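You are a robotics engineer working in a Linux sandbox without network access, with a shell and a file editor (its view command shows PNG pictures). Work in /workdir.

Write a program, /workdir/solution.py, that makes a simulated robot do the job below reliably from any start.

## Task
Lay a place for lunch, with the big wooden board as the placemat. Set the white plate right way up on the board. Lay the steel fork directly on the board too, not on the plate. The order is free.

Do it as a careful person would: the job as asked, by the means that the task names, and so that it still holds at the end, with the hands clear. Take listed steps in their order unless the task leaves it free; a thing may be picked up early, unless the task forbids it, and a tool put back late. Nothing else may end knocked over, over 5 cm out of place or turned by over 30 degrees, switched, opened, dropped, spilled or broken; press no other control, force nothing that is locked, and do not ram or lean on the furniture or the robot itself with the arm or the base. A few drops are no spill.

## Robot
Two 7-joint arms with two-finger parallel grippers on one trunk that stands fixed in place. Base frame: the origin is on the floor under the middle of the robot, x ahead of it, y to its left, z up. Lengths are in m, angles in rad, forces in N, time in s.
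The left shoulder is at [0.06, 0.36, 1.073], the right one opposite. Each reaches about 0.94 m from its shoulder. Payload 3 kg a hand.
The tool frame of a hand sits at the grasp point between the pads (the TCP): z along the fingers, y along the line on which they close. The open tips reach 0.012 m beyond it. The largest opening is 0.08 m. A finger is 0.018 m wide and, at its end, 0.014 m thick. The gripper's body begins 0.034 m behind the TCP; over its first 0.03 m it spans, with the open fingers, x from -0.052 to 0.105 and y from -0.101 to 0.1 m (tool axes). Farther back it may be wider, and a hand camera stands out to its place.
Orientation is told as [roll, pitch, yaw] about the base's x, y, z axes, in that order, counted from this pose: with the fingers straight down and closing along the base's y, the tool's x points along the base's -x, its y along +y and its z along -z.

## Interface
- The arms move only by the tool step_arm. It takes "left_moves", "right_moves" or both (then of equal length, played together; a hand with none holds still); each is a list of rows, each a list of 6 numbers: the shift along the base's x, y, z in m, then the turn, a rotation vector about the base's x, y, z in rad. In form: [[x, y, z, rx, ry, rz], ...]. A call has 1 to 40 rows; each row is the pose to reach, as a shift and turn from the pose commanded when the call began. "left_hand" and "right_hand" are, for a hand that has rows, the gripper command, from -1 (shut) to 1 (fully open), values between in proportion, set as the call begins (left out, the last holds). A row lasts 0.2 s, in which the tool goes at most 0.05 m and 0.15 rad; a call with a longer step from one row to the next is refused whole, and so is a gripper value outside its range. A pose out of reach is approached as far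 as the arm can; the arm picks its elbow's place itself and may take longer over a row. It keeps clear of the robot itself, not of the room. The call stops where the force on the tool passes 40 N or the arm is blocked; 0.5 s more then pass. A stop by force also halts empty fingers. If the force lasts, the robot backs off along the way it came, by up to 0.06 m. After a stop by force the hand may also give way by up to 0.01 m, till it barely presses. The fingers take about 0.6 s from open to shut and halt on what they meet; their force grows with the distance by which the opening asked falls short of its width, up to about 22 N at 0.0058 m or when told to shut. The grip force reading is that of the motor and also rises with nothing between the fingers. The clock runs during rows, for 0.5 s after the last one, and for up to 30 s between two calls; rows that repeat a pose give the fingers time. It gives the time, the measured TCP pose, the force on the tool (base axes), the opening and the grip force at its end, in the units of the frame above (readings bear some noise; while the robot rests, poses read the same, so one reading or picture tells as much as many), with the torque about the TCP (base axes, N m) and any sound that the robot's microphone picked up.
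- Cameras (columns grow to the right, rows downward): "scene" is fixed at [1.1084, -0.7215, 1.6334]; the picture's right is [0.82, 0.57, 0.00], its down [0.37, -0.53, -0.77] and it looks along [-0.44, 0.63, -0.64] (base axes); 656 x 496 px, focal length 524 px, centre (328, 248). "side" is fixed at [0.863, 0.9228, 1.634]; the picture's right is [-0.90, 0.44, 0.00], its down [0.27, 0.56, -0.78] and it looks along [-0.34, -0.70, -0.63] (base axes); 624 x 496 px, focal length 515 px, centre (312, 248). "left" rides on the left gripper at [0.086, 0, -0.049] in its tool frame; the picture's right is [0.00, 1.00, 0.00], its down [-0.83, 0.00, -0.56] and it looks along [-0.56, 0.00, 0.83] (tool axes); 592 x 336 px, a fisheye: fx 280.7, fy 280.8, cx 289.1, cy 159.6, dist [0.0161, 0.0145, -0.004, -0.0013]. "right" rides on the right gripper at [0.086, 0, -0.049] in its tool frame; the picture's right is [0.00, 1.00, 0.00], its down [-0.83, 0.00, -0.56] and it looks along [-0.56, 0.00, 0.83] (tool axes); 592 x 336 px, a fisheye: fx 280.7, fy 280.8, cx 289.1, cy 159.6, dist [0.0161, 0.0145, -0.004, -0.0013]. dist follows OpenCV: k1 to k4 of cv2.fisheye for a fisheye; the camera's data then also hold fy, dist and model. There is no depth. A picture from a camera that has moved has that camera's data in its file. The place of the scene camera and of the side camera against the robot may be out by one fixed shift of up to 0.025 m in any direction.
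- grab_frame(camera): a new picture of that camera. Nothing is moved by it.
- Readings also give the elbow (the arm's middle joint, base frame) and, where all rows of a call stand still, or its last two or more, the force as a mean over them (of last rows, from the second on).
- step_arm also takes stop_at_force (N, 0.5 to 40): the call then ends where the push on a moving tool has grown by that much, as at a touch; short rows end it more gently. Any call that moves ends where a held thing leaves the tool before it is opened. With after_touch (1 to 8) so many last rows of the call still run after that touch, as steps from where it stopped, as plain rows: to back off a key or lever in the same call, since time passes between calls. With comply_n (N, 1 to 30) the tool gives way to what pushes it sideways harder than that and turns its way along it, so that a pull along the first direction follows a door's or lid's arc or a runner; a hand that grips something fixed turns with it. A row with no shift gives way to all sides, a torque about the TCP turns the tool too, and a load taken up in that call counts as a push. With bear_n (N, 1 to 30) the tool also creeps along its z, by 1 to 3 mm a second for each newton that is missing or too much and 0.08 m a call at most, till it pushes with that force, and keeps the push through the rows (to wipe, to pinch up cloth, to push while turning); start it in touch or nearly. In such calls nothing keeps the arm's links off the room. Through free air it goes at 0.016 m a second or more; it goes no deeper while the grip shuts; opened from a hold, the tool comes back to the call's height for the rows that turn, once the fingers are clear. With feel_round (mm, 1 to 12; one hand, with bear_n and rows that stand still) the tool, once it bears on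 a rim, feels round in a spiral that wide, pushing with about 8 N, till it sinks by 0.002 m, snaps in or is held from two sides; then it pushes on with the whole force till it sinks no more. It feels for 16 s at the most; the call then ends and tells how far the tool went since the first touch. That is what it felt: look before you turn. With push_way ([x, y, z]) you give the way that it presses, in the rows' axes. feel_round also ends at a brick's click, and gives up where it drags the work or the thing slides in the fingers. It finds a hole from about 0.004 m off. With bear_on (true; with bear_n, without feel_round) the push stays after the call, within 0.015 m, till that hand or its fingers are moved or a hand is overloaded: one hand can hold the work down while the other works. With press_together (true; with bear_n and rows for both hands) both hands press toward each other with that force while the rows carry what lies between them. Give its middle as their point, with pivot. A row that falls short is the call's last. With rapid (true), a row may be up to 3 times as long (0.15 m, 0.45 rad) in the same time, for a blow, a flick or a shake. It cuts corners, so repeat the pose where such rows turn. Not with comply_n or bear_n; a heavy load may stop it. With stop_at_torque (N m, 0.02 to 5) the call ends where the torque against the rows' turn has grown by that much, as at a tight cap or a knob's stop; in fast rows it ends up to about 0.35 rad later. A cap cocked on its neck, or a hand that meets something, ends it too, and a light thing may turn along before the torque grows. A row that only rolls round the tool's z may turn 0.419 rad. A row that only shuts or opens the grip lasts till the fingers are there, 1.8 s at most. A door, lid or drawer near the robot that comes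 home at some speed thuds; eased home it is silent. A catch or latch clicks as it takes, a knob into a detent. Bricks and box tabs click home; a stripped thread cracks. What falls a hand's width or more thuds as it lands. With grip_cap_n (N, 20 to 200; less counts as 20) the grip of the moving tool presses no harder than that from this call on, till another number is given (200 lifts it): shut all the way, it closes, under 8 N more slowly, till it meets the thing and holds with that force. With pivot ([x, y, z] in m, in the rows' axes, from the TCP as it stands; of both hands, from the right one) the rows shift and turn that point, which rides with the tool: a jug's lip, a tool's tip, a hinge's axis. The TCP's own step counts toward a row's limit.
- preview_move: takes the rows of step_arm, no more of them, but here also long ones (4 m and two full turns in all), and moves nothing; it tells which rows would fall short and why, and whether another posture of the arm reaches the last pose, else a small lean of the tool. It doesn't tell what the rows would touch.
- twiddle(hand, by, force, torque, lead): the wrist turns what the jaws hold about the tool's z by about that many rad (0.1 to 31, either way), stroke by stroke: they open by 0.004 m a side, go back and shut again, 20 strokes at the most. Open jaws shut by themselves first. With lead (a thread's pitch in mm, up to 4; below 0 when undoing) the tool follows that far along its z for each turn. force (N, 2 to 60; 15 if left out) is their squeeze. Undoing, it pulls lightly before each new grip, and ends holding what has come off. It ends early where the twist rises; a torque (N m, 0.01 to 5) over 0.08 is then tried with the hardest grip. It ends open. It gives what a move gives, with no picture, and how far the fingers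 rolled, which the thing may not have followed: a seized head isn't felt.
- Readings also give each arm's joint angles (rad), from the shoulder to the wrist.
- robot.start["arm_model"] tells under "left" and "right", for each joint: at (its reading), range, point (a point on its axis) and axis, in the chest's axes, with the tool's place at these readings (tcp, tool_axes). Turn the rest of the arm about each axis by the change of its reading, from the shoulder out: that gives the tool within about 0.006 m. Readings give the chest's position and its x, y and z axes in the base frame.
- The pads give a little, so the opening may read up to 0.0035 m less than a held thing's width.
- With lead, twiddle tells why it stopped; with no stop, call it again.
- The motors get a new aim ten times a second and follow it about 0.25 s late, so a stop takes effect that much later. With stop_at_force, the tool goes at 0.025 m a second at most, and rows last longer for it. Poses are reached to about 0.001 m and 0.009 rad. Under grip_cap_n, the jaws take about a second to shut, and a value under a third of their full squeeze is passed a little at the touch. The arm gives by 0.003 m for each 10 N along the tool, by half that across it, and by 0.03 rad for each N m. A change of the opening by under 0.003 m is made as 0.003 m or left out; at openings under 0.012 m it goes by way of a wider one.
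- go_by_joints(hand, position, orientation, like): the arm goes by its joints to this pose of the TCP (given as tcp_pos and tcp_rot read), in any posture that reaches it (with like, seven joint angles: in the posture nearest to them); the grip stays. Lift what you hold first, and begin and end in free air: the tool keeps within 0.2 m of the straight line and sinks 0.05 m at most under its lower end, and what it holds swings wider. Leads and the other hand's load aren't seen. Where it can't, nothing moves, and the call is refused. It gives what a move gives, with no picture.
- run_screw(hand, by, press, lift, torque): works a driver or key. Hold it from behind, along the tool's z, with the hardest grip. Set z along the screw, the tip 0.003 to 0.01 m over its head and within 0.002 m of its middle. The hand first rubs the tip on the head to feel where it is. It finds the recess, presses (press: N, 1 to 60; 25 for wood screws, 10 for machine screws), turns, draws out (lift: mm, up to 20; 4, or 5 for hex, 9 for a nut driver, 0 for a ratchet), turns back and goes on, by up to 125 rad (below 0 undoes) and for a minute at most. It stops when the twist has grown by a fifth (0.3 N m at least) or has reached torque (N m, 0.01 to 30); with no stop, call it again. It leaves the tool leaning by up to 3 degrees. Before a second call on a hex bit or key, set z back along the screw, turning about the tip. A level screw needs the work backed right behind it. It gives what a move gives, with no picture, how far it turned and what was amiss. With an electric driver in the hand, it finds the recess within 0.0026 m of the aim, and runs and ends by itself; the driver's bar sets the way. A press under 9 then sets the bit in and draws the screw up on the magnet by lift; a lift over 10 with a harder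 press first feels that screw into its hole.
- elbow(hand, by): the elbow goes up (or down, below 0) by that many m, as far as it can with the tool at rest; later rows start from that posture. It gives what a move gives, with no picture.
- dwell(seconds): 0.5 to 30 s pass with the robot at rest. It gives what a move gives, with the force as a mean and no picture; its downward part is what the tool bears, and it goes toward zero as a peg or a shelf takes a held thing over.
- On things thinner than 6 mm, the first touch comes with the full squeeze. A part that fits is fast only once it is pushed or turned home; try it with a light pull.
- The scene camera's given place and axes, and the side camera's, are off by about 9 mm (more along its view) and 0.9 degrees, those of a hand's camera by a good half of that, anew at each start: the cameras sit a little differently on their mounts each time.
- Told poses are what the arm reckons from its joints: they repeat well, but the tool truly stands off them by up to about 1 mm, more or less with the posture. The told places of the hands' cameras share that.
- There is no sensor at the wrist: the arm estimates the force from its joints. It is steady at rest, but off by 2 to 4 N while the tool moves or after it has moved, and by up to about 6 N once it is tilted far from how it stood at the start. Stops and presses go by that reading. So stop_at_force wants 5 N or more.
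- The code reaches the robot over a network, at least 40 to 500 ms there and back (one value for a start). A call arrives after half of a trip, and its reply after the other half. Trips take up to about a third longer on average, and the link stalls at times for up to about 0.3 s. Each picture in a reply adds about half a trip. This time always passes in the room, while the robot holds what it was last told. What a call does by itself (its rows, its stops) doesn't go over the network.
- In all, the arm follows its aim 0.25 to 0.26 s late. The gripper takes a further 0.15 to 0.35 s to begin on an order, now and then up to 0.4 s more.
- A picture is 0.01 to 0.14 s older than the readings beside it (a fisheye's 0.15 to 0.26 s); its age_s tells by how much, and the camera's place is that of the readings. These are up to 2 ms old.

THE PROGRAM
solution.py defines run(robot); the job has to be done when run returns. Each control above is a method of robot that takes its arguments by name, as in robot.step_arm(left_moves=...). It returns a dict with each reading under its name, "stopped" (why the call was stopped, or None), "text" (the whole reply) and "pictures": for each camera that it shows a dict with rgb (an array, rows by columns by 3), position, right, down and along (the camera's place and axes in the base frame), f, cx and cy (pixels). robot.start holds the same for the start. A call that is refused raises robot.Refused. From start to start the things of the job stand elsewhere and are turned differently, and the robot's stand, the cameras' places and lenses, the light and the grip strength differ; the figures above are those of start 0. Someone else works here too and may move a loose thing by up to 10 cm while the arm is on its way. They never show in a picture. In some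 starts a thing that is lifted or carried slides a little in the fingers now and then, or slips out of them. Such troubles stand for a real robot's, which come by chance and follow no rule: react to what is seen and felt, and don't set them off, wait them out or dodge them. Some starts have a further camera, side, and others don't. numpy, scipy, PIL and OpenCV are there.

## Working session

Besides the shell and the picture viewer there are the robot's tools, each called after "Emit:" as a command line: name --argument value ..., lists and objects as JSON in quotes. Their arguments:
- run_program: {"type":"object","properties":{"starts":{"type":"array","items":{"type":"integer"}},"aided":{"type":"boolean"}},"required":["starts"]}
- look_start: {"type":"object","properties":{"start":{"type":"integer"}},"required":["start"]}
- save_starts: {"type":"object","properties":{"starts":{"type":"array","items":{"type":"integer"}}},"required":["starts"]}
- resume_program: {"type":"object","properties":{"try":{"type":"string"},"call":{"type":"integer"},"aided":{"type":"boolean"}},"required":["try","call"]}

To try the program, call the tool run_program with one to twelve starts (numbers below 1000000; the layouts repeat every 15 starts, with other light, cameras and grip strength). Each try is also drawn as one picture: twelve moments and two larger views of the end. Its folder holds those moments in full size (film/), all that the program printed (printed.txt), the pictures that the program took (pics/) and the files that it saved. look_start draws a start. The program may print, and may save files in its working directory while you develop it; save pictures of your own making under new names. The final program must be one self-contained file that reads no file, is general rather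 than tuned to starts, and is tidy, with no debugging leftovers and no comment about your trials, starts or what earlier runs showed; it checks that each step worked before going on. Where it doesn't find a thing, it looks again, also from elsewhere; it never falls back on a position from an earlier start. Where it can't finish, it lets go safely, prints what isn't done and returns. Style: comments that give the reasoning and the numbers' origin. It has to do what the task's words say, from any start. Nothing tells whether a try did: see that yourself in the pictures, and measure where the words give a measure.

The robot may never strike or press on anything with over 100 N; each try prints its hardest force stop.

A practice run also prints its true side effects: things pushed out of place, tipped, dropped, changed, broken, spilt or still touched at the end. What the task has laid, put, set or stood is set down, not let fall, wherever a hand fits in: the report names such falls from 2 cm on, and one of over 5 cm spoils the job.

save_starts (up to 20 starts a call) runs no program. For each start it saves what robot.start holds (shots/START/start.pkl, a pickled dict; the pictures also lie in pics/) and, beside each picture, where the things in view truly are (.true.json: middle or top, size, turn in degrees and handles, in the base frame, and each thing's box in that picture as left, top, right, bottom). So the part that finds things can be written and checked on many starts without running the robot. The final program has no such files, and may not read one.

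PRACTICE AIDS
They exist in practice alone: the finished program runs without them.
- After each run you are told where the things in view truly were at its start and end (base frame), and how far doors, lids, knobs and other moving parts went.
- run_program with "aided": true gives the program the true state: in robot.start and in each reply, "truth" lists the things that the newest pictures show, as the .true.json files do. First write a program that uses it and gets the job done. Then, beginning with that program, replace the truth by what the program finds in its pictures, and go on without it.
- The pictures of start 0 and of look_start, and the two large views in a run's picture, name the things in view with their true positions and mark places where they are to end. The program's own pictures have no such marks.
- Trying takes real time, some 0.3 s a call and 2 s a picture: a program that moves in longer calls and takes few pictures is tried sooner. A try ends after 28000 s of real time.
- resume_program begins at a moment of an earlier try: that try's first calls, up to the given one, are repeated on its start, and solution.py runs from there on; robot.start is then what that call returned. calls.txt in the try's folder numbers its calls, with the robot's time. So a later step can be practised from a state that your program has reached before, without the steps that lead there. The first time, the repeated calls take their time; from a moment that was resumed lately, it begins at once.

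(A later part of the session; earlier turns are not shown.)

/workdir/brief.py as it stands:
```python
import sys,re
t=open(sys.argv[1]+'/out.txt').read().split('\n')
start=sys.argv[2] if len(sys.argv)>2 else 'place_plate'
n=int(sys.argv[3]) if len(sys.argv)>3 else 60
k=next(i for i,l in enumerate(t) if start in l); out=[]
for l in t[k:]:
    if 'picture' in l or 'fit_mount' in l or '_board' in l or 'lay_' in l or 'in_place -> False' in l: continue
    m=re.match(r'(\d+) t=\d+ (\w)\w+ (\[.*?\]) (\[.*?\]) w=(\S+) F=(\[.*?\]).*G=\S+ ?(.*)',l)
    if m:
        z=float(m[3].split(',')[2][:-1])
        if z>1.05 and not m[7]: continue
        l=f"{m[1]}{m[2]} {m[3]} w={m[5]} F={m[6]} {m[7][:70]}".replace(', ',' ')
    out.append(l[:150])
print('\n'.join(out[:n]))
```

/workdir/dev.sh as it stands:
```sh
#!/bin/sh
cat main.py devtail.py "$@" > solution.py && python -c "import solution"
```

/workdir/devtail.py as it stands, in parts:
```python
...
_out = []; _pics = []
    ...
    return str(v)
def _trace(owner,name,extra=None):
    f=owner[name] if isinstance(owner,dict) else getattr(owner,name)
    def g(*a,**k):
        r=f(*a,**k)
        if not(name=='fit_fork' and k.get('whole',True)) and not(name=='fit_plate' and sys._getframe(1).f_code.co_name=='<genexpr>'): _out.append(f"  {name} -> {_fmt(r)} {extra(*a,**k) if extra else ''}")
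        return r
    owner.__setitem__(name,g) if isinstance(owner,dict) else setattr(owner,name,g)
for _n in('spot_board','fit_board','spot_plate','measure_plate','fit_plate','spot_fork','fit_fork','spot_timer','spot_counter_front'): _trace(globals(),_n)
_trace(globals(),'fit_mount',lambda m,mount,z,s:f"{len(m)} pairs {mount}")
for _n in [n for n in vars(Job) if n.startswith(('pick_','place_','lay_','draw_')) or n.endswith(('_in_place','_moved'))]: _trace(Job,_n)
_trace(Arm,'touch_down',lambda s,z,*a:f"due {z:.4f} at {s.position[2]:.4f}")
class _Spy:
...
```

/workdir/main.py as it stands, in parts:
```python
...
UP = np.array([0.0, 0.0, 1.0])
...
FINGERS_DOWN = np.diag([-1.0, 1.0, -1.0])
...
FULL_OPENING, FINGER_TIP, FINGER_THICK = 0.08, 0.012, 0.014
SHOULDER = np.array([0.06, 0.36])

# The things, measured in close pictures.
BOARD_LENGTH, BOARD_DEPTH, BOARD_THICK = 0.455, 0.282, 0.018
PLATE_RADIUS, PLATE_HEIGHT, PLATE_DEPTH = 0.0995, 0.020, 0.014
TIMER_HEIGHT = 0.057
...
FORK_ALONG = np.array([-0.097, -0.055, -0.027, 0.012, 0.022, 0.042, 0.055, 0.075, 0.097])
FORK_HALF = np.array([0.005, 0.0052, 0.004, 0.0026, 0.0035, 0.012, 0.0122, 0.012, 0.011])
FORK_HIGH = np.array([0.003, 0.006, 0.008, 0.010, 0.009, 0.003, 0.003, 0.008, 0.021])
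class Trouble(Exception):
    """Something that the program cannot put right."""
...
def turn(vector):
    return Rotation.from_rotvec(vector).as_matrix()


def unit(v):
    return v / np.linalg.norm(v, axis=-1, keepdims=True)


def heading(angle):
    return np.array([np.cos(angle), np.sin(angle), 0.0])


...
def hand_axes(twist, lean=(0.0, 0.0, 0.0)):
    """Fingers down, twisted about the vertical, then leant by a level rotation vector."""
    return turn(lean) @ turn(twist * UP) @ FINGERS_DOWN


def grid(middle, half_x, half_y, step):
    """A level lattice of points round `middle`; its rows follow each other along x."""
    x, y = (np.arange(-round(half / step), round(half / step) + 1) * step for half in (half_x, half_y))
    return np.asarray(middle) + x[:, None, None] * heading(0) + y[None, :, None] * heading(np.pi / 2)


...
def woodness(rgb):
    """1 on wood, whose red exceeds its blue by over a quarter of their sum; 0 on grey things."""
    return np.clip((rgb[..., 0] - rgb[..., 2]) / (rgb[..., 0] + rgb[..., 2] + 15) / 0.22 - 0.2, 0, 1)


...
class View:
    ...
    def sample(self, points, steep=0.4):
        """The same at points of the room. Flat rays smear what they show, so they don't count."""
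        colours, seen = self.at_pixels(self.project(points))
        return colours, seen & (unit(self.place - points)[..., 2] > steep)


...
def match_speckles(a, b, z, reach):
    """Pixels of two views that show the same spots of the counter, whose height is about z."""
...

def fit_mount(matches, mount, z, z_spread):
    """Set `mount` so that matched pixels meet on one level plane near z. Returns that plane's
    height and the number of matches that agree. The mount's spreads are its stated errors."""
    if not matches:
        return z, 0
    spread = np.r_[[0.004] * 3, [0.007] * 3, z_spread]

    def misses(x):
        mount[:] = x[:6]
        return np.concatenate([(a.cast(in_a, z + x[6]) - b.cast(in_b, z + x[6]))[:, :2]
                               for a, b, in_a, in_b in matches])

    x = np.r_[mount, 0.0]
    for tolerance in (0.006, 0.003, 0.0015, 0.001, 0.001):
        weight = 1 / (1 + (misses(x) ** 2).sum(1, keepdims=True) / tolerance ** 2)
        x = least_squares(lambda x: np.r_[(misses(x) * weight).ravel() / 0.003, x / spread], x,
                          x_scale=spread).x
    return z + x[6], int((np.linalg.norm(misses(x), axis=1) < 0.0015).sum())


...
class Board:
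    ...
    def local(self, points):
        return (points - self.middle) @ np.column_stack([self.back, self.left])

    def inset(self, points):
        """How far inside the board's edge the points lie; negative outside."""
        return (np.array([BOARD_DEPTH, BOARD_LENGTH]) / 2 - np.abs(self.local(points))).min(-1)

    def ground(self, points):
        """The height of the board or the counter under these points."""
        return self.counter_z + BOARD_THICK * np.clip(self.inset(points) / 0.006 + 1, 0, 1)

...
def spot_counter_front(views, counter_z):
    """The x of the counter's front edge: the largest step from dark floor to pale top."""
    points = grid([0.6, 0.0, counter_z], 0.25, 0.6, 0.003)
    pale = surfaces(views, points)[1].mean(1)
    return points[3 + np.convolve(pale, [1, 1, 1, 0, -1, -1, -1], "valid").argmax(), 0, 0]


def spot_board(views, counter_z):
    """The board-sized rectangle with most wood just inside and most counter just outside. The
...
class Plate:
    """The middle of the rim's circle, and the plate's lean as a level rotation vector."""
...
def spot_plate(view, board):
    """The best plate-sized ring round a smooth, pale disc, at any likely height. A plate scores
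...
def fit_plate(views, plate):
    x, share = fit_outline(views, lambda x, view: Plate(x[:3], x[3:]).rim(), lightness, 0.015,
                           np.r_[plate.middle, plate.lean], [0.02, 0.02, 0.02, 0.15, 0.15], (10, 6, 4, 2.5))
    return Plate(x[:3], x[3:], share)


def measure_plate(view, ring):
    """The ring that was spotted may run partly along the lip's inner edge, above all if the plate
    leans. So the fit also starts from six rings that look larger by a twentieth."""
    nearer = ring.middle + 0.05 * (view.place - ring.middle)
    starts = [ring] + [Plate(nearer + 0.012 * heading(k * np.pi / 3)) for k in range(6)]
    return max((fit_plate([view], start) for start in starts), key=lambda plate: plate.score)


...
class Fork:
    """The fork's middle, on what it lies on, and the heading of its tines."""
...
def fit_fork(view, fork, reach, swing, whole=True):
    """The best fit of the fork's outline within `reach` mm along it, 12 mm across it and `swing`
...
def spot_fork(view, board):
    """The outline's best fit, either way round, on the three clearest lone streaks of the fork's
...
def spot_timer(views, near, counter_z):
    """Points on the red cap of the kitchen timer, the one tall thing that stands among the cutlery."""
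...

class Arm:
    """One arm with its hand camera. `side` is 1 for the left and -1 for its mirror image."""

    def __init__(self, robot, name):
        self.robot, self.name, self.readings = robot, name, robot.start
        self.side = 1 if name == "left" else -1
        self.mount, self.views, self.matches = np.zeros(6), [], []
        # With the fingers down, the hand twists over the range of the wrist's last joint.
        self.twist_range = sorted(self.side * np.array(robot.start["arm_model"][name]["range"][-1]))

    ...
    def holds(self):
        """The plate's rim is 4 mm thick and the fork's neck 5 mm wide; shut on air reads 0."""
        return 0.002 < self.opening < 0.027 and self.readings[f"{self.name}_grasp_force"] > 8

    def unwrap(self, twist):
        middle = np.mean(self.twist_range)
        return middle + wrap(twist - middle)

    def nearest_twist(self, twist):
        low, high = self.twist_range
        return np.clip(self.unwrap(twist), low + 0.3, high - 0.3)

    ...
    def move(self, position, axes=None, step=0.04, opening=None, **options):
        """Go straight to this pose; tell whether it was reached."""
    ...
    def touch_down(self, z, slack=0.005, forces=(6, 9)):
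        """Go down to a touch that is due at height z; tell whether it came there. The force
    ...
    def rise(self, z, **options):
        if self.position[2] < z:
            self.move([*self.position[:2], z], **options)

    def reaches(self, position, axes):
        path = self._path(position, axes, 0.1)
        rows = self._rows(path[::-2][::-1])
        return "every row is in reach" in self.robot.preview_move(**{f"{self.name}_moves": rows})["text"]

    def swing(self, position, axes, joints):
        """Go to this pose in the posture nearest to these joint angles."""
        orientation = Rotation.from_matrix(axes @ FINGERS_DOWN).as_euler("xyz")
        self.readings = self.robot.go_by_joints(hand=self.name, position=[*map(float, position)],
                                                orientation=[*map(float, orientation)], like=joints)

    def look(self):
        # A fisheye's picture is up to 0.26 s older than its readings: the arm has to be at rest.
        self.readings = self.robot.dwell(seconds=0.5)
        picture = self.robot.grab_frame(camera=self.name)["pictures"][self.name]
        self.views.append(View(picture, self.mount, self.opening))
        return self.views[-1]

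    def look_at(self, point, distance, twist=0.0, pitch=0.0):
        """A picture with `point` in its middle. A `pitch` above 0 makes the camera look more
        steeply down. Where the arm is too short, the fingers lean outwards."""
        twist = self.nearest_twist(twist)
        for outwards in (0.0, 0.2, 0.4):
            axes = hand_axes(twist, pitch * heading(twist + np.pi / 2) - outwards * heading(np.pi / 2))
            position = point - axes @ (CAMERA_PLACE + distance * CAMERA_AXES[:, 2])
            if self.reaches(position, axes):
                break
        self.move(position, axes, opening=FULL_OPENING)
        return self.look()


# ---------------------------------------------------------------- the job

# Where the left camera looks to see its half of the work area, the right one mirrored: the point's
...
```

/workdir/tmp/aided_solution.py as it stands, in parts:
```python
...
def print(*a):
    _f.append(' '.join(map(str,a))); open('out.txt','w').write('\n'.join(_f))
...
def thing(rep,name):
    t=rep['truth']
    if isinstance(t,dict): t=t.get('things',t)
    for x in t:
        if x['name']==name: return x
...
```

```bash
cd /workdir && python - <<'E'
s=open('main.py').read()
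def rep(a,b):
    global s
    assert s.count(a)==1,(s.count(a),a)
    s=s.replace(a,b)
rep('''    def swing(self, position, axes, joints):
        """Go to this pose in the posture nearest to these joint angles."""
        orientation = Rotation.from_matrix(axes @ FINGERS_DOWN).as_euler("xyz")
        self.readings = self.robot.go_by_joints(hand=self.name, position=[*map(float, position)],
                                                orientation=[*map(float, orientation)], like=joints)

    def look(self):
        # A fisheye's picture is up to 0.26 s older than its readings: the arm has to be at rest.
        self.readings = self.robot.dwell(seconds=0.5)
''','''    def swing(self, position, axes, joints):
        """Go to this pose in the posture nearest to these joint angles, or else in a straight line."""
        orientation = Rotation.from_matrix(axes @ FINGERS_DOWN).as_euler("xyz")
        try:
            self.readings = self.robot.go_by_joints(hand=self.name, position=[*map(float, position)],
                                                    orientation=[*map(float, orientation)], like=joints)
        except self.robot.Refused:
            self.move(position, axes)

    def draw(self, point, twist, shift):
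        """Set the shut fingers on this point of a thing and slide it along. The pads grip better
        than the thing does on its support, and 6 N leave the board where it is."""
        tcp = point + FINGER_TIP * UP
        for outwards in OUTWARD_LEANS:
            axes = hand_axes(self.nearest_twist(twist), -outwards * heading(np.pi / 2))
            if self.reaches(tcp + 0.03 * UP, axes):
                break
        self.move(tcp + 0.08 * UP, axes, opening=0.0)
        if self.move(tcp + 0.025 * UP, axes, 0.02) and self.touch_down(tcp[2], 0.012):
            self.move(self.position + shift, step=0.006, bear_n=6)

    def rest(self):
        self.readings = self.robot.dwell(seconds=0.5)

    def look(self):
        # A fisheye's picture is up to 0.26 s older than its readings: the arm has to be at rest.
        self.rest()
''')
rep('''        for outwards in (0.0, 0.2, 0.4):
            axes = hand_axes(twist, pitch''','''        for outwards in OUTWARD_LEANS:
            axes = hand_axes(twist, pitch''')
rep('''class Arm:
''','''# Fingers that lean away from the robot reach farther, by about 0.06 for each 0.2 rad.
OUTWARD_LEANS = (0.0, 0.2, 0.4)


class Arm:
''')
i=s.index('# ---------------------------------------------------------------- the job')
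s=s[:i]+'''# ---------------------------------------------------------------- the counter

# Where the left camera looks to see its half of the work area, the right one mirrored: the point's
# x and y, the camera's distance, twist and pitch. The first three differ in twist by about 1 rad,
# which brings out the error of the camera's mount.
LOOKOUTS = [(0.78, 0.18, 0.42, -0.2, 0.1), (0.78, 0.38, 0.34, 1.2, 0.4), (0.78, 0.42, 0.34, -1.2, 0.4),
            (0.80, 0.42, 0.36, 0.0, 0.1), (0.72, 0.58, 0.34, 0.3, 0.2), (0.90, 0.35, 0.36, 0.0, 0.0),
            (0.62, 0.30, 0.34, 0.0, 0.4), (0.72, 0.05, 0.34, -0.8, 0.1)]


class Counter:
    """The work area that both arms share: its height `z`, the x of its `front`, and the board."""

    def __init__(self, robot):
        self.left, self.right = self.arms = Arm(robot, "left"), Arm(robot, "right")
        self.z = 0.9  # a kitchen counter's usual height, until the survey has measured it
        self.front = self.board = None

    def other(self, arm):
        return self.right if arm is self.left else self.left

    def park(self, arm):
        """Before its shoulder and well over the counter, a hand is out of the other's way."""
        position = np.array([0.5, arm.side * 0.42, self.z + 0.3])
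        if np.linalg.norm(arm.position - position) > 0.02:
            arm.rise(self.z + 0.18)
            arm.move(position, FINGERS_DOWN, opening=FULL_OPENING)

    def take_turn(self, arm):
        """Only one hand is over the counter at a time, and it sets off above the things there."""
        self.park(self.other(arm))
        arm.rise(self.z + 0.13)

    def look_out(self, arm, lookout):
        x, y, distance, twist, pitch = lookout
        return arm.look_at(np.array([x, arm.side * y, self.z]), distance, arm.side * twist, pitch)

    def search(self, arm, near):
        """Fresh pictures: of where a thing was last seen, then of the whole work area."""
        near = np.array([np.clip(near[0], 0.5, 0.9), np.clip(near[1], -0.65, 0.65), self.z])
        for twist in (0.0, -0.9):
            self.take_turn(arm)
            yield arm.look_at(near, 0.33, arm.side * twist, 0.15)
        for hand, lookout in itertools.product((arm, self.other(arm)), LOOKOUTS):
            self.take_turn(hand)
            yield self.look_out(hand, lookout)

    def calibrate(self, arm):
        """Look from three sides, and from more if too few speckles could be matched. Returns
        the counter's height as this camera measures it."""
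        z = self.z
        for count, lookout in enumerate(LOOKOUTS, 1):
            self.look_out(arm, lookout)
            if count < 3:
                continue
            for reach in (0.025, 0.006):
                arm.matches = [match for a, b in itertools.combinations(arm.views, 2)
                               for match in match_speckles(a, b, z, reach)]
                z, agreeing = fit_mount(arm.matches, arm.mount, z, 0.02)
            if agreeing >= 60 and len(arm.matches) >= 3:
                break
        self.park(arm)
        return z

    def refine(self, arm):
        """Add the newest picture to the calibration, which then suits the arm's present posture."""
        for earlier in arm.views[:3]:
            arm.matches += match_speckles(arm.views[-1], earlier, self.z, 0.006)
        fit_mount(arm.matches, arm.mount, self.z)

    def set_height(self, z):
        self.z = z
        for arm in self.arms:
            fit_mount(arm.matches, arm.mount, z)

    def feel_height(self):
        """Pictures leave the counter's height open by some 5 mm, as a camera that sits low on its
        mount sees the same as one over a high counter. A light touch on the board settles it."""
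        arm = self.left if self.board.middle[1] > 0 else self.right
        tcp = self.board.middle + arm.side * 0.12 * self.board.left - 0.02 * self.board.back + FINGER_TIP * UP
        self.take_turn(arm)
        arm.move(tcp + 0.08 * UP, FINGERS_DOWN, opening=0.02)
        if arm.move(tcp + 0.025 * UP) and arm.touch_down(tcp[2], 0.014, (9, 12)):
            self.set_height(arm.position[2] - FINGER_TIP - BOARD_THICK)
        arm.rise(self.z + 0.13)

    def survey(self):
        """Calibrate both cameras, and measure the counter and the board."""
        self.set_height(np.mean([self.calibrate(arm) for arm in self.arms]))
        views = self.find_board(self.left.views + self.right.views)
        self.feel_height()
        self.find_board(views)
        self.front = spot_counter_front(views, self.z)

    def find_board(self, views):
        """Measure the board in these pictures and as many new ones as it takes; return them all."""
        for lookout in LOOKOUTS:
            # It takes pictures from several sides to tell the board from the cupboards under it.
            if len(views) >= 6:
                board = spot_board(views, self.z)
                if board.score > 0.9:
                    self.board = board
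                    return views
            for arm in self.arms:
                self.take_turn(arm)
                views = views + [self.look_out(arm, lookout)]
        raise Trouble("the board was not found")

    def board_moved(self, view):
        """Whether 30 square cm of the counter round the board's place show wood. The first 2 cm
        are left out, as the board's sides hide them."""
        step = 0.005
        points = grid(self.board.middle, 0.25, 0.35, step)
        rgb, seen = view.sample(points)
        around = (np.abs(self.board.inset(points) + 0.05) < 0.03) & (points[..., 0] > self.front + 0.02)
        return (seen & around & (woodness(rgb) > 0.7)).sum() * step ** 2 > 0.003

    def has_room(self, points):
        """Whether these points keep 3 mm over the board and the counter, or before their edges."""
        over_something = (points[:, 0] > self.front - 0.003) | (self.board.inset(points) > -0.003)
        return not np.any(over_something & (points[:, 2] < self.board.ground(points) + 0.003))


# ---------------------------------------------------------------- the errands

class Errand:
    """Getting one thing onto the board. `seen` is the newest estimate of where it is. A subclass
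    tells how it is spotted, inspected, picked, placed and released, and when it is in place."""
    ATTEMPTS = 8

    def __init__(self, counter):
        self.counter, self.laid = counter, False
        self.seen = max((self.spot(arm.views[2], counter.board) for arm in counter.arms),
                        key=lambda thing: thing.score)
        self.arm = counter.left if counter.board.local(self.seen.middle)[1] > 0 else counter.right

    def arm_for(self, guess):
        """What lies to one side of the board goes to the arm on that side."""
        aside = self.counter.board.local(guess.middle)[1]
        return self.arm if abs(aside) < BOARD_LENGTH / 2 else self.counter.arms[int(aside < 0)]

    def find(self):
        """Look closely where the thing should be, and else at whatever a search turns up."""
        searched = (self.spot(view, self.counter.board) for view in self.counter.search(self.arm, self.seen.middle))
        if not any(guess.score > 0.25 and self.inspect(guess) for guess in itertools.chain([self.seen], searched)):
            raise Trouble(f"the {self.name} was not found")

    def check(self):
        """Whether a new picture shows the thing in place, on the board as that lies now."""
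        self.find()
        if self.counter.board_moved(self.arm.views[-1]):
            self.counter.find_board([])
            self.find()
        return self.in_place()

    def let_go(self):
        """Set down, where it is, whatever the hand still holds."""
        self.arm.rest()
        if self.arm.holds:
            self.arm.move([*self.arm.position[:2], self.counter.z], step=0.0035, stop_at_force=7)
            self.release()

    def see_to(self):
        """Lay the thing till it is in place; tell whether it is. One that fell there is laid anew."""
        try:
            for _ in range(self.ATTEMPTS):
                if self.check() and self.laid:
                    return True
                self.laid = self.pick() and self.place()
                self.let_go()
                self.arm.rise(self.counter.z + self.clear_height)
            return self.check()
        except (Trouble, self.arm.robot.Refused) as trouble:
            print(f"Trouble: {trouble}")
            self.let_go()
            return False


class PlateErrand(Errand):
    name, spot = "plate", staticmethod(spot_plate)
    clear_height = 0.22  # the hand lies on its side and has to turn upright over the bowl
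    # The lip rises at 28 degrees; fingers at that slope lie flat on it and keep the plate level.
    SLOPE, OPENING = np.radians(28), 0.04
    # With the fingers nearly level, the wrist has room to work only when rolled aside like this.
    POSTURE = [0.0, 0.0, 0.2, 2.3, -1.75, 0.45, 0.45]
    # The corners of the open fingertips, and the front of the gripper's body, in the tool's axes.
    HAND = np.array([*itertools.product((-0.012, 0.012), np.array([-1, 1]) * (OPENING / 2 + FINGER_THICK), [FINGER_TIP]),
                     *itertools.product(np.linspace(*BODY_X, 4), np.linspace(-BODY_Y, BODY_Y, 21), [BODY_Z])])

    def inspect(self, guess):
        """Look down at the plate from close by; tell whether it was found there."""
        arm = self.arm_for(guess)
        self.counter.take_turn(arm)
        view = arm.look_at(guess.middle, 0.26, -arm.side * 1.2)
        ring = spot_plate(view, self.counter.board)
        plate = measure_plate(view, ring)
        if ring.score < 0.25 or plate.score < 0.75:
            return False
        self.seen, self.arm = plate, arm
        return True

    def in_place(self):
        """Level, its rim at the height of an upright plate's, and all of it over the board."""
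        plate, board = self.seen, self.counter.board
        return (board.inset(plate.middle) > PLATE_RADIUS - 0.005 and np.linalg.norm(plate.lean) < 0.09
                and abs(plate.middle[2] - PLATE_HEIGHT - board.middle[2]) < 0.008)

    def rim_grip(self, plate, yaw):
        """The tool's pose for pinching the rim from heading `yaw`. It goes in by 11 mm, so that the tips
        stay within the 25 mm by which the plate overhangs a bowl. The camera is on the outer side."""
        level = hand_axes(yaw - self.arm.side * np.pi / 2, (self.SLOPE - np.pi / 2) * heading(yaw + np.pi / 2))
        rim = -PLATE_RADIUS * heading(yaw) - 0.001 * UP
        return plate.middle + plate.axes @ (rim + 0.011 * level[:, 2]), plate.axes @ level

    def draw_to_edge(self, hand):
        """A plate that lies flat leaves the lower finger no room, unless it overhangs an edge. The
        hand turns its wide sides to the front and the back, away from what stands beside the plate."""
        distance = next(distance for distance in itertools.count(0.0, 0.003)
                        if self.counter.has_room(hand - distance * heading(0)))
        well = self.seen.middle + self.seen.axes @ [-0.02, 0.0, -PLATE_DEPTH]
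        shift = -(distance + 0.008) * heading(0)
        self.arm.draw(well, self.arm.side * np.pi / 2, shift)
        self.seen = Plate(self.seen.middle + shift, score=1.0)

    def pick(self):
        arm, views = self.arm, self.arm.views[-1:]
        # Pointing a little outwards of the arm's line keeps the wrist from lining up with the forearm.
        x, y = self.seen.middle[:2] * [1, arm.side] - SHOULDER
        yaw = arm.side * np.clip(np.arctan2(y, x) + 0.3, 0.0, 0.5)
        grip, axes = self.rim_grip(self.seen, yaw)
        if not self.counter.has_room(grip + self.HAND @ axes.T):
            self.draw_to_edge(grip + self.HAND @ axes.T)
            return False
        # A swing may sink by 0.05, and the gripper's body hangs 0.07 under the TCP.
        arm.swing(grip - 0.07 * axes[:, 2] + 0.15 * UP, axes, self.POSTURE)
        # Two looks on the way down sharpen the estimate, and show that the plate is still there.
        for height in (0.11, 0.055):
            arm.move(grip - 0.045 * axes[:, 2] + height * UP, axes, opening=self.OPENING)
            views.append(arm.look())
            self.counter.refine(arm)
            self.seen = fit_plate(views, self.seen)
            if min(self.seen.score, fit_plate(views[-1:], self.seen).score) < 0.7:
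                return False
        grip, axes = self.rim_grip(self.seen, yaw)
        before = grip - 0.045 * axes[:, 2]
        if arm.move(before, axes, 0.015, stop_at_force=10) and arm.move(grip, axes, 0.01, stop_at_force=8):
            arm.grip(0.0)
            # Anything wider than twice the rim is not the rim lying flat between the pads.
            if arm.holds and arm.opening < 0.008:
                return True
            arm.grip(self.OPENING)
        arm.move(before, axes, 0.015)
        return False

    def place(self):
        """The gripper's body hangs lower than the plate, so it has to stay before the board: the
        rim comes 14 mm inside the front edge, and 0.03 off the middle to leave the fork more room."""
        arm, board = self.arm, self.counter.board
        middle = (board.middle + (PLATE_RADIUS + 0.014 - BOARD_DEPTH / 2) * board.back
                  + arm.side * 0.03 * board.left + PLATE_HEIGHT * UP)
        goal, axes = self.rim_grip(Plate(middle), board.yaw)
        # The plate sags by up to 0.03 at its far side. It stays high till it is off the bowl, 0.19 on.
        lifted = np.r_[arm.position[:2], max(arm.position[2], goal[2]) + 0.06]
        across = (goal - lifted) * [1, 1, 0]
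        clear = lifted + across * 0.19 / max(np.linalg.norm(across), 0.19)
        for position, way, step in ((lifted, arm.axes, 0.009), (clear, axes, 0.02),
                                    (goal + 0.06 * UP, axes, 0.02), (goal + 0.033 * UP, axes, 0.012)):
            if not (arm.move(position, way, step) and arm.holds):
                under = arm.position + PLATE_RADIUS * board.back
                self.seen = Plate([*under[:2], board.ground(under) + PLATE_HEIGHT], score=1.0)
                return False
        # The lower fingertip touches first, 11 mm before a level plate would; its far side has sagged
        # onto the board by then.
        landed = arm.touch_down(goal[2] + 0.011) and arm.holds
        self.release()
        self.seen = Plate(middle, score=1.0)
        return landed

    def release(self):
        """Open by 12 mm while moving half as far, so that the lower finger stays put; then back out."""
        arm = self.arm
        arm.move(arm.position + 0.006 * arm.side * arm.axes[:, 1], step=0.002, opening=0.016)
        arm.grip(0.016)
        arm.move(arm.position - 0.06 * unit(arm.axes[:, 2] * [1, 1, 0]), step=0.008)


class ForkErrand(Errand):
    name, spot = "fork", staticmethod(spot_fork)
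    clear_height = 0.13  # over the timer and the bowl
    BALANCE = -0.027  # where the handle is arched, near the centre of mass
    # Where along the fork it may be gripped, and with what opening: narrow ones fit beside a step.
    HOLDS = [*itertools.product((BALANCE, -0.008, -0.045, -0.07), (0.036, 0.022)), (0.068, 0.044)]

    def __init__(self, counter, plate):
        super().__init__(counter)
        self.plate, self.held_at = plate, None

    def inspect(self, guess):
        """Look along the fork from close by, following it if it isn't where it was expected."""
        arm = self.arm_for(guess)
        for _ in range(2):
            self.counter.take_turn(arm)
            fork = spot_fork(arm.look_at(guess.middle, 0.23, guess.yaw), self.counter.board)
            if fork.score > 0.4:
                self.seen, self.arm = fork, arm
                return True
            if fork.score < 0.25 or np.linalg.norm(fork.middle - guess.middle) > 0.15:
                break
            guess = fork
        return False

    def in_place(self):
        """All of it on the board, and clear of the plate."""
        line = self.seen.at(FORK_ALONG)
        from_plate = np.linalg.norm((line - self.plate.seen.middle)[:, :2], axis=1) - PLATE_RADIUS
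        return bool(np.all(np.minimum(self.counter.board.inset(line), from_plate) > FORK_HALF + 0.004))

    def grips(self):
        """Ways to grip the fork as (along it, opening, the tool's axes), with both fingers on one
        level and the gripper's body over the timer. Upright ones near the balance come first."""
        arm, fork, grips = self.arm, self.seen, []
        timer = spot_timer(arm.views, fork.middle, self.counter.z)
        for (along, opening), flip, roll, pitch in itertools.product(
                self.HOLDS, (0, np.pi), (0, -0.11, 0.11, -0.2, 0.2), (0, -0.25, 0.25, -0.45, 0.45)):
            twist = arm.unwrap(fork.yaw + flip)
            axes = hand_axes(twist, roll * heading(fork.yaw) + pitch * heading(fork.yaw + np.pi / 2))
            reach = opening / 2 + FINGER_THICK + 0.002
            step = np.ptp(self.counter.board.ground(fork.at(along + np.array([[-0.011], [0.011]]), [-reach, reach])))
            x, y, z = ((timer - fork.at(along, 0, FINGER_TIP + 0.002)) @ axes).T
            under_body = (x > BODY_X[0] - 0.004) & (x < BODY_X[1] + 0.004) & (np.abs(y) < BODY_Y + 0.004)
            if step < 0.004 and np.all(z[under_body] > BODY_Z + 0.002) and np.isclose(twist, arm.nearest_twist(twist)):
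                # Rolled fingers end higher, so they count the more, the farther from the arch's top.
                cost = (20 * abs(along - self.BALANCE) + 20 * abs(opening - 0.036) + 0.1 * flip + 2 * abs(pitch)
                        + abs(roll) * (6 + 150 * abs(along + 0.008)))
                grips.append((cost, along, opening, axes))
        return [grip[1:] for grip in sorted(grips, key=lambda grip: grip[0])]

    def still_there(self):
        fork = fit_fork(self.arm.look(), self.seen, 9, 0.06, whole=False)
        self.seen = fork if fork.score > 0.35 else Fork(self.seen.middle, self.seen.yaw)
        return fork.score > 0.35

    def pick(self):
        arm, board = self.arm, self.counter.board
        self.counter.refine(arm)
        grips = self.grips()
        for along, opening, axes in grips[:60]:
            if all(arm.reaches(self.seen.at(along, 0, height), axes) for height in (0.06, FINGER_TIP)):
                break
        else:
            # It lies too far off, or too close beside the board for a finger to go between.
            shift = -0.05 * heading(0) if grips else 0.03 * arm.side * board.left
            arm.draw(self.seen.at(-0.01, 0, FORK_HIGH[2]), self.seen.yaw + np.pi / 2, shift)
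            return False
        arm.move(self.seen.at(along, 0, 0.11), axes, opening=opening)
        arm.move(self.seen.at(along, 0, 0.05), axes)
        if not self.still_there():
            return False
        spot = self.seen.at(along)
        tips = np.array([(x, y, FINGER_TIP) for x in (-0.009, 0.009)
                         for y in (-opening / 2 - FINGER_THICK, opening / 2 + FINGER_THICK)]) @ axes.T
        # The middle between the tips is aimed at the fork, and their lowest corner will touch.
        tcp = spot - tips.mean(0)
        tcp[2] = board.ground(spot) - tips[:, 2].min()
        arm.move(tcp + 0.02 * UP, axes, 0.012)
        if not arm.touch_down(tcp[2]):
            return False
        # Backing off keeps the tips from scraping; rolled fingers rise by themselves as they shut.
        arm.move(arm.position + (0.0003 if abs(axes[2, 1]) > 0.05 else 0.0013) * UP)
        if not self.still_there() or abs((self.seen.at(along) - spot) @ axes[:, 1]) > opening / 2 - 0.005:
            return False
        arm.grip(0.0)
        if not arm.holds:
            arm.grip(opening)
        self.held_at = along
        return arm.holds

    def place(self):
        """It goes midway between the plate and the board's end, its tines away from the diner."""
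        arm, board = self.arm, self.counter.board
        plate_aside = arm.side * board.local(self.plate.seen.middle)[1] if self.plate.in_place() else 0.0
        aside = (plate_aside + PLATE_RADIUS + BOARD_LENGTH / 2) / 2
        goal = Fork(board.middle + arm.side * aside * board.left, board.yaw, 1.0)
        # The hand keeps its pitch against the fork, so that the fork comes down level, but not its roll.
        turned = turn((goal.yaw - self.seen.yaw) * UP)
        axes = turned @ arm.axes
        axes = turn(np.cross(axes[:, 1], unit(axes[:, 1] * [1, 1, 0]))) @ axes
        height = arm.position[2] - board.ground(self.seen.at(self.held_at))
        tcp = goal.at(self.held_at) + turned @ (arm.position - self.seen.at(self.held_at))
        tcp[2] = board.middle[2] + height
        # Lifted just over the timer, it is turned on the way to a point that has counter all round it.
        lifted = np.r_[arm.position[:2], self.counter.z + height + TIMER_HEIGHT + 0.008]
        halfway = (lifted + tcp) / 2
        halfway = np.r_[(halfway - min(board.local(halfway)[0], 0) * board.back)[:2], lifted[2]]
        for position, way, step in ((lifted, arm.axes, 0.013), (halfway, axes, 0.03),
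                                    (tcp + 0.035 * UP, axes, 0.03), (tcp + 0.015 * UP, axes, 0.01)):
            if not (arm.move(position, way, step) and arm.holds):
                self.seen = Fork([*arm.position[:2], board.ground(arm.position)], 0.0)
                return False
        landed = arm.touch_down(tcp[2]) and arm.holds
        self.release()
        self.seen = goal
        return landed

    def release(self):
        """Opening by 18 mm only keeps the fingers off the plate."""
        opening = self.arm.opening + 0.018
        self.arm.move(self.arm.position + 0.002 * UP, opening=opening)
        self.arm.grip(opening)


def run(robot):
    counter = Counter(robot)
    plate_done = fork_done = False
    try:
        counter.survey()
    except (Trouble, robot.Refused) as trouble:
        print(f"Trouble: {trouble}")
    else:
        plate = PlateErrand(counter)
        fork = ForkErrand(counter, plate)
        plate_done = plate.see_to()
        fork_done = fork.see_to()
        # The work on the fork went on close beside the plate, so that is looked at once more.
        plate_done = plate_done and plate.see_to()
    for arm in counter.arms:
        counter.park(arm)
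    for name, done in (("plate", plate_done), ("fork", fork_done)):
        print(f"The {name} lies on the board." if done else f"Not done: the {name} is not laid on the board.")
'''
rep('''SHOULDER = np.array([0.06, 0.36])
''','''BODY_X, BODY_Y, BODY_Z = (-0.052, 0.105), 0.1, -0.034
SHOULDER = np.array([0.06, 0.36])  # the left one's x and y in the base frame
''')
rep("def fit_mount(matches, mount, z, z_spread):","def fit_mount(matches, mount, z, z_spread=1e-5):")
open('main.py','w').write(s)
t=open('devtail.py').read()
i=t.index("for _n in [n for n in vars(Job)"); j=t.index("_trace(Arm,'touch_down'")
t=t[:i]+'''for _c in (PlateErrand,ForkErrand):
    for _n in ('pick','place','in_place'): _trace(_c,_n,None,_n+'_'+_c.name)
_trace(Counter,'board_moved'); _trace(Arm,'draw',None,'draw_it')
PlateErrand.spot=staticmethod(spot_plate); ForkErrand.spot=staticmethod(spot_fork)
'''+t[j:]
t=t.replace("def _trace(owner,name,extra=None):","def _trace(owner,name,extra=None,label=None):").replace('f"  {name} -> ','f"  {label or name} -> ').replace("lambda m,mount,z,s:","lambda m,mount,*a:")
open('devtail.py','w').write(t)
E
cat > x_dropplate.py <<'E'

# ---- test: drop the plate once on its way, and stop after the plate
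_place=PlateErrand.place; _first=[True]
def _dropping(self):
    if not _first: return _place(self)
    _first.pop(); arm=self.arm
    rng=np.random.default_rng(int(abs(arm.position[0]*1e4+arm.position[1]*1e5))%10000)
    frac=rng.uniform(*FRACS)
    board=self.counter.board
    middle=(board.middle + (PLATE_RADIUS + 0.014 - BOARD_DEPTH / 2) * board.back+0.03*board.left+PLATE_HEIGHT*UP)
    goal,axes=self.rim_grip(Plate(middle),board.yaw)
    lifted=arm.position+0.06*UP; arm.move(lifted,None,0.009)
    way=(goal-lifted)*[1,1,0]; D=np.linalg.norm(way); d=max(frac,0)*D
    def at(d): return lifted+way*d/D+UP*(goal[2]+0.06-lifted[2])*max(d-0.19,0)/(D-0.19)
    yaw=0.3*(1-min(d/0.19,1)); ax=self.rim_grip(Plate(middle),yaw)[1]
    arm.move(at(d),ax,0.02); arm.move(at(d+0.03*(frac>0)),ax,0.008,opening=0.03); arm.grip(0.03)
    print('dropped at',round(frac,2)); _out.append('  DROP')
    under = arm.position + PLATE_RADIUS * board.back
    self.seen = Plate([*under[:2], board.ground(under) + PLATE_HEIGHT], score=1.0)
    return False
PlateErrand.place=_dropping
ForkErrand.see_to=lambda self: True
FRACS=(-0.08,0.5)
E
./dev.sh x_dropplate.py; sed -i "s/else 'place_plate'/else 'DROP'/; s/or 'in_place -> False' in l/or 'in_place_' in l or 'preview' in l or 'board_moved -> False' in l/" brief.py
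```

```text
(no output)
```

Emit:
run_program --starts '[233,234,235,236,237,238,239,240]'

```text
start 233: the program ran to its end; ended at 192 s after 100 calls; force stops 0; side effects: none; picture: runs/014_start233/film.png
truly, at the start (base frame, m): side plate middle [0.77, 0.4, 0.982], turned 180.0 degrees; large chopping board middle [0.72, -0.035, 0.919], turned -90.0 degrees; fork middle [0.84, -0.374, 0.921], turned -125.0 degrees; cereal bowl middle [0.77, 0.4, 0.944], turned 180.0 degrees
truly, at the end (base frame, m): side plate middle [0.694, -0.001, 0.938], turned 170.0 degrees; large chopping board middle [0.721, -0.035, 0.919], turned -90.0 degrees; fork middle [0.84, -0.374, 0.921], turned -125.0 degrees; cereal bowl middle [0.77, 0.4, 0.944], turned 180.0 degrees
truly, parts that move: toaster browning dial turns from 0 (shut) to 250 (open) degrees: 100 at the start, 100 to 100 on the way, 100 at the end; toaster cancel button slides from 0 (shut) to 2 (open) mm: -0 at the start, -0 to -0 on the way, -0 at the end; toaster lever slides from 0 (shut) to 76 (open) mm: -0 at the start, -0 to -0 on the way, -0 at the end; dial turns from 0 (shut) to 355 (open) degrees: 0 at the start, 0 to 0 on the way, 0 at the end; shallow drawer slides from 0 (shut) to 370 (open) mm: 0 at the start, 0 to 0 on the way, 0 at the end; kettle switch turns from 0 (shut) to 14 (open) degrees: 0 at the start, 0 to 0 on the way, 0 at the end
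dropped at 0.46
The plate lies on the board.
The fork lies on the board.

start 234: the program ran to its end; ended at 242 s after 133 calls; force stops 0; side effects: none; picture: runs/014_start234/film.png
truly, at the start (base frame, m): side plate middle [0.82, 0.35, 0.982], turned -180.0 degrees; large chopping board middle [0.77, -0.085, 0.919], turned -90.0 degrees; fork middle [0.781, -0.505, 0.921], turned 143.0 degrees
truly, at the end (base frame, m): side plate middle [0.738, -0.055, 0.938], turned -150.0 degrees; large chopping board middle [0.77, -0.085, 0.919], turned -90.0 degrees; fork middle [0.781, -0.505, 0.921], turned 143.0 degrees; cereal bowl middle [0.82, 0.35, 0.944], turned 180.0 degrees
truly, parts that move: toaster browning dial turns from 0 (shut) to 250 (open) degrees: 100 at the start, 100 to 100 on the way, 100 at the end; toaster cancel button slides from 0 (shut) to 2 (open) mm: -0 at the start, -0 to -0 on the way, -0 at the end; toaster lever slides from 0 (shut) to 76 (open) mm: -0 at the start, -0 to -0 on the way, -0 at the end; dial turns from 0 (shut) to 355 (open) degrees: 0 at the start, 0 to 0 on the way, 0 at the end; shallow drawer slides from 0 (shut) to 370 (open) mm: 0 at the start, 0 to 0 on the way, 0 at the end; kettle switch turns from 0 (shut) to 14 (open) degrees: 0 at the start, 0 to 0 on the way, 0 at the end; tea drawer slides from 0 (shut) to 370 (open) mm: 0 at the start, 0 to 0 on the way, 0 at the end
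dropped at 0.5
The plate lies on the board.
The fork lies on the board.

start 235: the program ran to its end; ended at 146 s after 89 calls; force stops 0; side effects: none; picture: runs/014_start235/film.png
truly, at the start (base frame, m): side plate middle [0.77, 0.4, 0.982], turned 180.0 degrees; large chopping board middle [0.72, -0.035, 0.919], turned -90.0 degrees; fork middle [0.776, -0.392, 0.921], turned -1.0 degrees; cereal bowl middle [0.77, 0.4, 0.944], turned 180.0 degrees
truly, at the end (base frame, m): side plate middle [0.69, -0.004, 0.938], turned 155.0 degrees; large chopping board middle [0.72, -0.035, 0.919], turned -90.0 degrees; fork middle [0.776, -0.392, 0.921], turned -1.0 degrees; cereal bowl middle [0.771, 0.4, 0.944], turned 178.0 degrees
truly, parts that move: toaster browning dial turns from 0 (shut) to 250 (open) degrees: 100 at the start, 100 to 100 on the way, 100 at the end; toaster lever slides from 0 (shut) to 76 (open) mm: -0 at the start, -0 to -0 on the way, -0 at the end; toaster cancel button slides from 0 (shut) to 2 (open) mm: -0 at the start, -0 to -0 on the way, -0 at the end; dial turns from 0 (shut) to 355 (open) degrees: 0 at the start, 0 to 0 on the way, 0 at the end; shallow drawer slides from 0 (shut) to 370 (open) mm: 0 at the start, 0 to 0 on the way, 0 at the end
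dropped at -0.04
The plate lies on the board.
The fork lies on the board.

start 236: the program ran to its end; ended at 185 s after 113 calls; force stops 1, the hardest at 40 N; side effects: none; picture: runs/014_start236/film.png
truly, at the start (base frame, m): side plate middle [0.77, 0.4, 0.982], turned 180.0 degrees; large chopping board middle [0.72, -0.035, 0.919], turned -90.0 degrees; fork middle [0.763, -0.508, 0.921], turned -46.0 degrees; cereal bowl middle [0.77, 0.4, 0.944], turned 180.0 degrees
truly, at the end (base frame, m): side plate middle [0.692, -0.004, 0.938], turned 164.0 degrees; large chopping board middle [0.721, -0.035, 0.919], turned -90.0 degrees; fork middle [0.763, -0.508, 0.921], turned -46.0 degrees; cereal bowl middle [0.77, 0.4, 0.944], turned 180.0 degrees
truly, parts that move: toaster browning dial turns from 0 (shut) to 250 (open) degrees: 100 at the start, 100 to 100 on the way, 100 at the end; toaster cancel button slides from 0 (shut) to 2 (open) mm: -0 at the start, -0 to -0 on the way, -0 at the end; toaster lever slides from 0 (shut) to 76 (open) mm: -0 at the start, -0 to -0 on the way, -0 at the end; dial turns from 0 (shut) to 355 (open) degrees: 0 at the start, 0 to 0 on the way, 0 at the end; shallow drawer slides from 0 (shut) to 370 (open) mm: 0 at the start, 0 to 0 on the way, 0 at the end; kettle switch turns from 0 (shut) to 14 (open) degrees: 0 at the start, 0 to 0 on the way, 0 at the end
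dropped at 0.46
The plate lies on the board.
The fork lies on the board.

start 237: the program ran to its end; ended at 149 s after 89 calls; force stops 0; side effects: none; picture: runs/014_start237/film.png
truly, at the start (base frame, m): side plate middle [0.77, 0.35, 0.982], turned -180.0 degrees; large chopping board middle [0.72, -0.085, 0.919], turned -90.0 degrees; fork middle [0.779, -0.52, 0.921], turned -114.0 degrees; cereal bowl middle [0.77, 0.35, 0.944], turned -180.0 degrees
truly, at the end (base frame, m): side plate middle [0.688, -0.054, 0.938], turned 163.0 degrees; large chopping board middle [0.72, -0.085, 0.919], turned -90.0 degrees; fork middle [0.779, -0.52, 0.921], turned -114.0 degrees; cereal bowl middle [0.773, 0.352, 0.944], turned 180.0 degrees
truly, parts that move: toaster browning dial turns from 0 (shut) to 250 (open) degrees: 100 at the start, 100 to 100 on the way, 100 at the end; toaster cancel button slides from 0 (shut) to 2 (open) mm: -0 at the start, -0 to -0 on the way, -0 at the end; toaster lever slides from 0 (shut) to 76 (open) mm: -0 at the start, -0 to -0 on the way, -0 at the end; dial turns from 0 (shut) to 355 (open) degrees: 0 at the start, 0 to 0 on the way, 0 at the end; shallow drawer slides from 0 (shut) to 370 (open) mm: 0 at the start, 0 to 0 on the way, 0 at the end
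dropped at -0.02
The plate lies on the board.
The fork lies on the board.

start 238: the program ran to its end; ended at 367 s after 225 calls; force stops 0; side effects: none; picture: runs/014_start238/film.png
truly, at the start (base frame, m): side plate middle [0.72, 0.35, 0.982], turned -180.0 degrees; large chopping board middle [0.67, -0.085, 0.919], turned -90.0 degrees; fork middle [0.801, -0.547, 0.921], turned -80.0 degrees; cereal bowl middle [0.72, 0.35, 0.944], turned -180.0 degrees; dial middle [0.9, -0.45, 0.958], turned to 0.0 degrees (shut 0.0, open 355.0); kitchen timer middle [0.9, -0.45, 0.927], turned -90.0 degrees
truly, at the end (base frame, m): side plate middle [0.643, -0.055, 0.938], turned 179.0 degrees; large chopping board middle [0.67, -0.087, 0.919], turned -90.0 degrees; fork middle [0.801, -0.547, 0.921], turned -80.0 degrees; cereal bowl middle [0.734, 0.394, 0.944], turned 172.0 degrees
truly, parts that move: dial turns from 0 (shut) to 355 (open) degrees: 0 at the start, 0 to 0 on the way, 0 at the end; toaster browning dial turns from 0 (shut) to 250 (open) degrees: 100 at the start, 100 to 100 on the way, 100 at the end; toaster cancel button slides from 0 (shut) to 2 (open) mm: -0 at the start, -0 to -0 on the way, -0 at the end; toaster lever slides from 0 (shut) to 76 (open) mm: -0 at the start, -0 to -0 on the way, -0 at the end; shallow drawer slides from 0 (shut) to 370 (open) mm: 0 at the start, 0 to 0 on the way, 0 at the end; kettle lid turns from 0 (shut) to 82 (open) degrees: -0 at the start, -0 to -0 on the way, -0 at the end; kettle switch turns from 0 (shut) to 14 (open) degrees: 0 at the start, 0 to 0 on the way, 0 at the end
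dropped at 0.14
The plate lies on the board.
The fork lies on the board.

start 239: the program ran to its end; ended at 184 s after 100 calls; force stops 0; side effects: none; picture: runs/014_start239/film.png
truly, at the start (base frame, m): side plate middle [0.82, 0.35, 0.982], turned -180.0 degrees; large chopping board middle [0.77, -0.085, 0.919], turned -90.0 degrees; fork middle [0.706, -0.427, 0.921], turned 85.0 degrees
truly, at the end (base frame, m): side plate middle [0.727, -0.052, 0.938], turned -175.0 degrees; large chopping board middle [0.77, -0.085, 0.919], turned -90.0 degrees; fork middle [0.706, -0.427, 0.921], turned 85.0 degrees; cereal bowl middle [0.821, 0.355, 0.944], turned -179.0 degrees
truly, parts that move: toaster browning dial turns from 0 (shut) to 250 (open) degrees: 100 at the start, 100 to 100 on the way, 100 at the end; toaster cancel button slides from 0 (shut) to 2 (open) mm: -0 at the start, -0 to -0 on the way, -0 at the end; toaster lever slides from 0 (shut) to 76 (open) mm: -0 at the start, -0 to -0 on the way, -0 at the end; dial turns from 0 (shut) to 355 (open) degrees: 0 at the start, 0 to 0 on the way, 0 at the end; shallow drawer slides from 0 (shut) to 370 (open) mm: 0 at the start, 0 to 0 on the way, 0 at the end; kettle switch turns from 0 (shut) to 14 (open) degrees: 0 at the start, 0 to 0 on the way, 0 at the end
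dropped at 0.36
The plate lies on the board.
The fork lies on the board.

start 240: the program ran to its end; ended at 210 s after 111 calls; force stops 0; side effects: none; picture: runs/014_start240/film.png
truly, at the start (base frame, m): side plate middle [0.82, 0.4, 0.982], turned 180.0 degrees; large chopping board middle [0.77, -0.035, 0.919], turned -90.0 degrees; fork middle [0.782, -0.449, 0.921], turned -51.0 degrees; cereal bowl middle [0.82, 0.4, 0.944], turned 180.0 degrees
truly, at the end (base frame, m): side plate middle [0.74, -0.005, 0.938], turned 176.0 degrees; large chopping board middle [0.77, -0.035, 0.919], turned -90.0 degrees; fork middle [0.782, -0.449, 0.921], turned -51.0 degrees; cereal bowl middle [0.824, 0.406, 0.944], turned -179.0 degrees
truly, parts that move: toaster browning dial turns from 0 (shut) to 250 (open) degrees: 100 at the start, 100 to 100 on the way, 100 at the end; toaster cancel button slides from 0 (shut) to 2 (open) mm: -0 at the start, -0 to -0 on the way, -0 at the end; dial turns from 0 (shut) to 355 (open) degrees: 0 at the start, 0 to 0 on the way, 0 at the end; shallow drawer slides from 0 (shut) to 370 (open) mm: 0 at the start, 0 to 0 on the way, 0 at the end; kettle switch turns from 0 (shut) to 14 (open) degrees: 0 at the start, 0 to 0 on the way, 0 at the end
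dropped at 0.36
The plate lies on the board.
The fork lies on the board.
```

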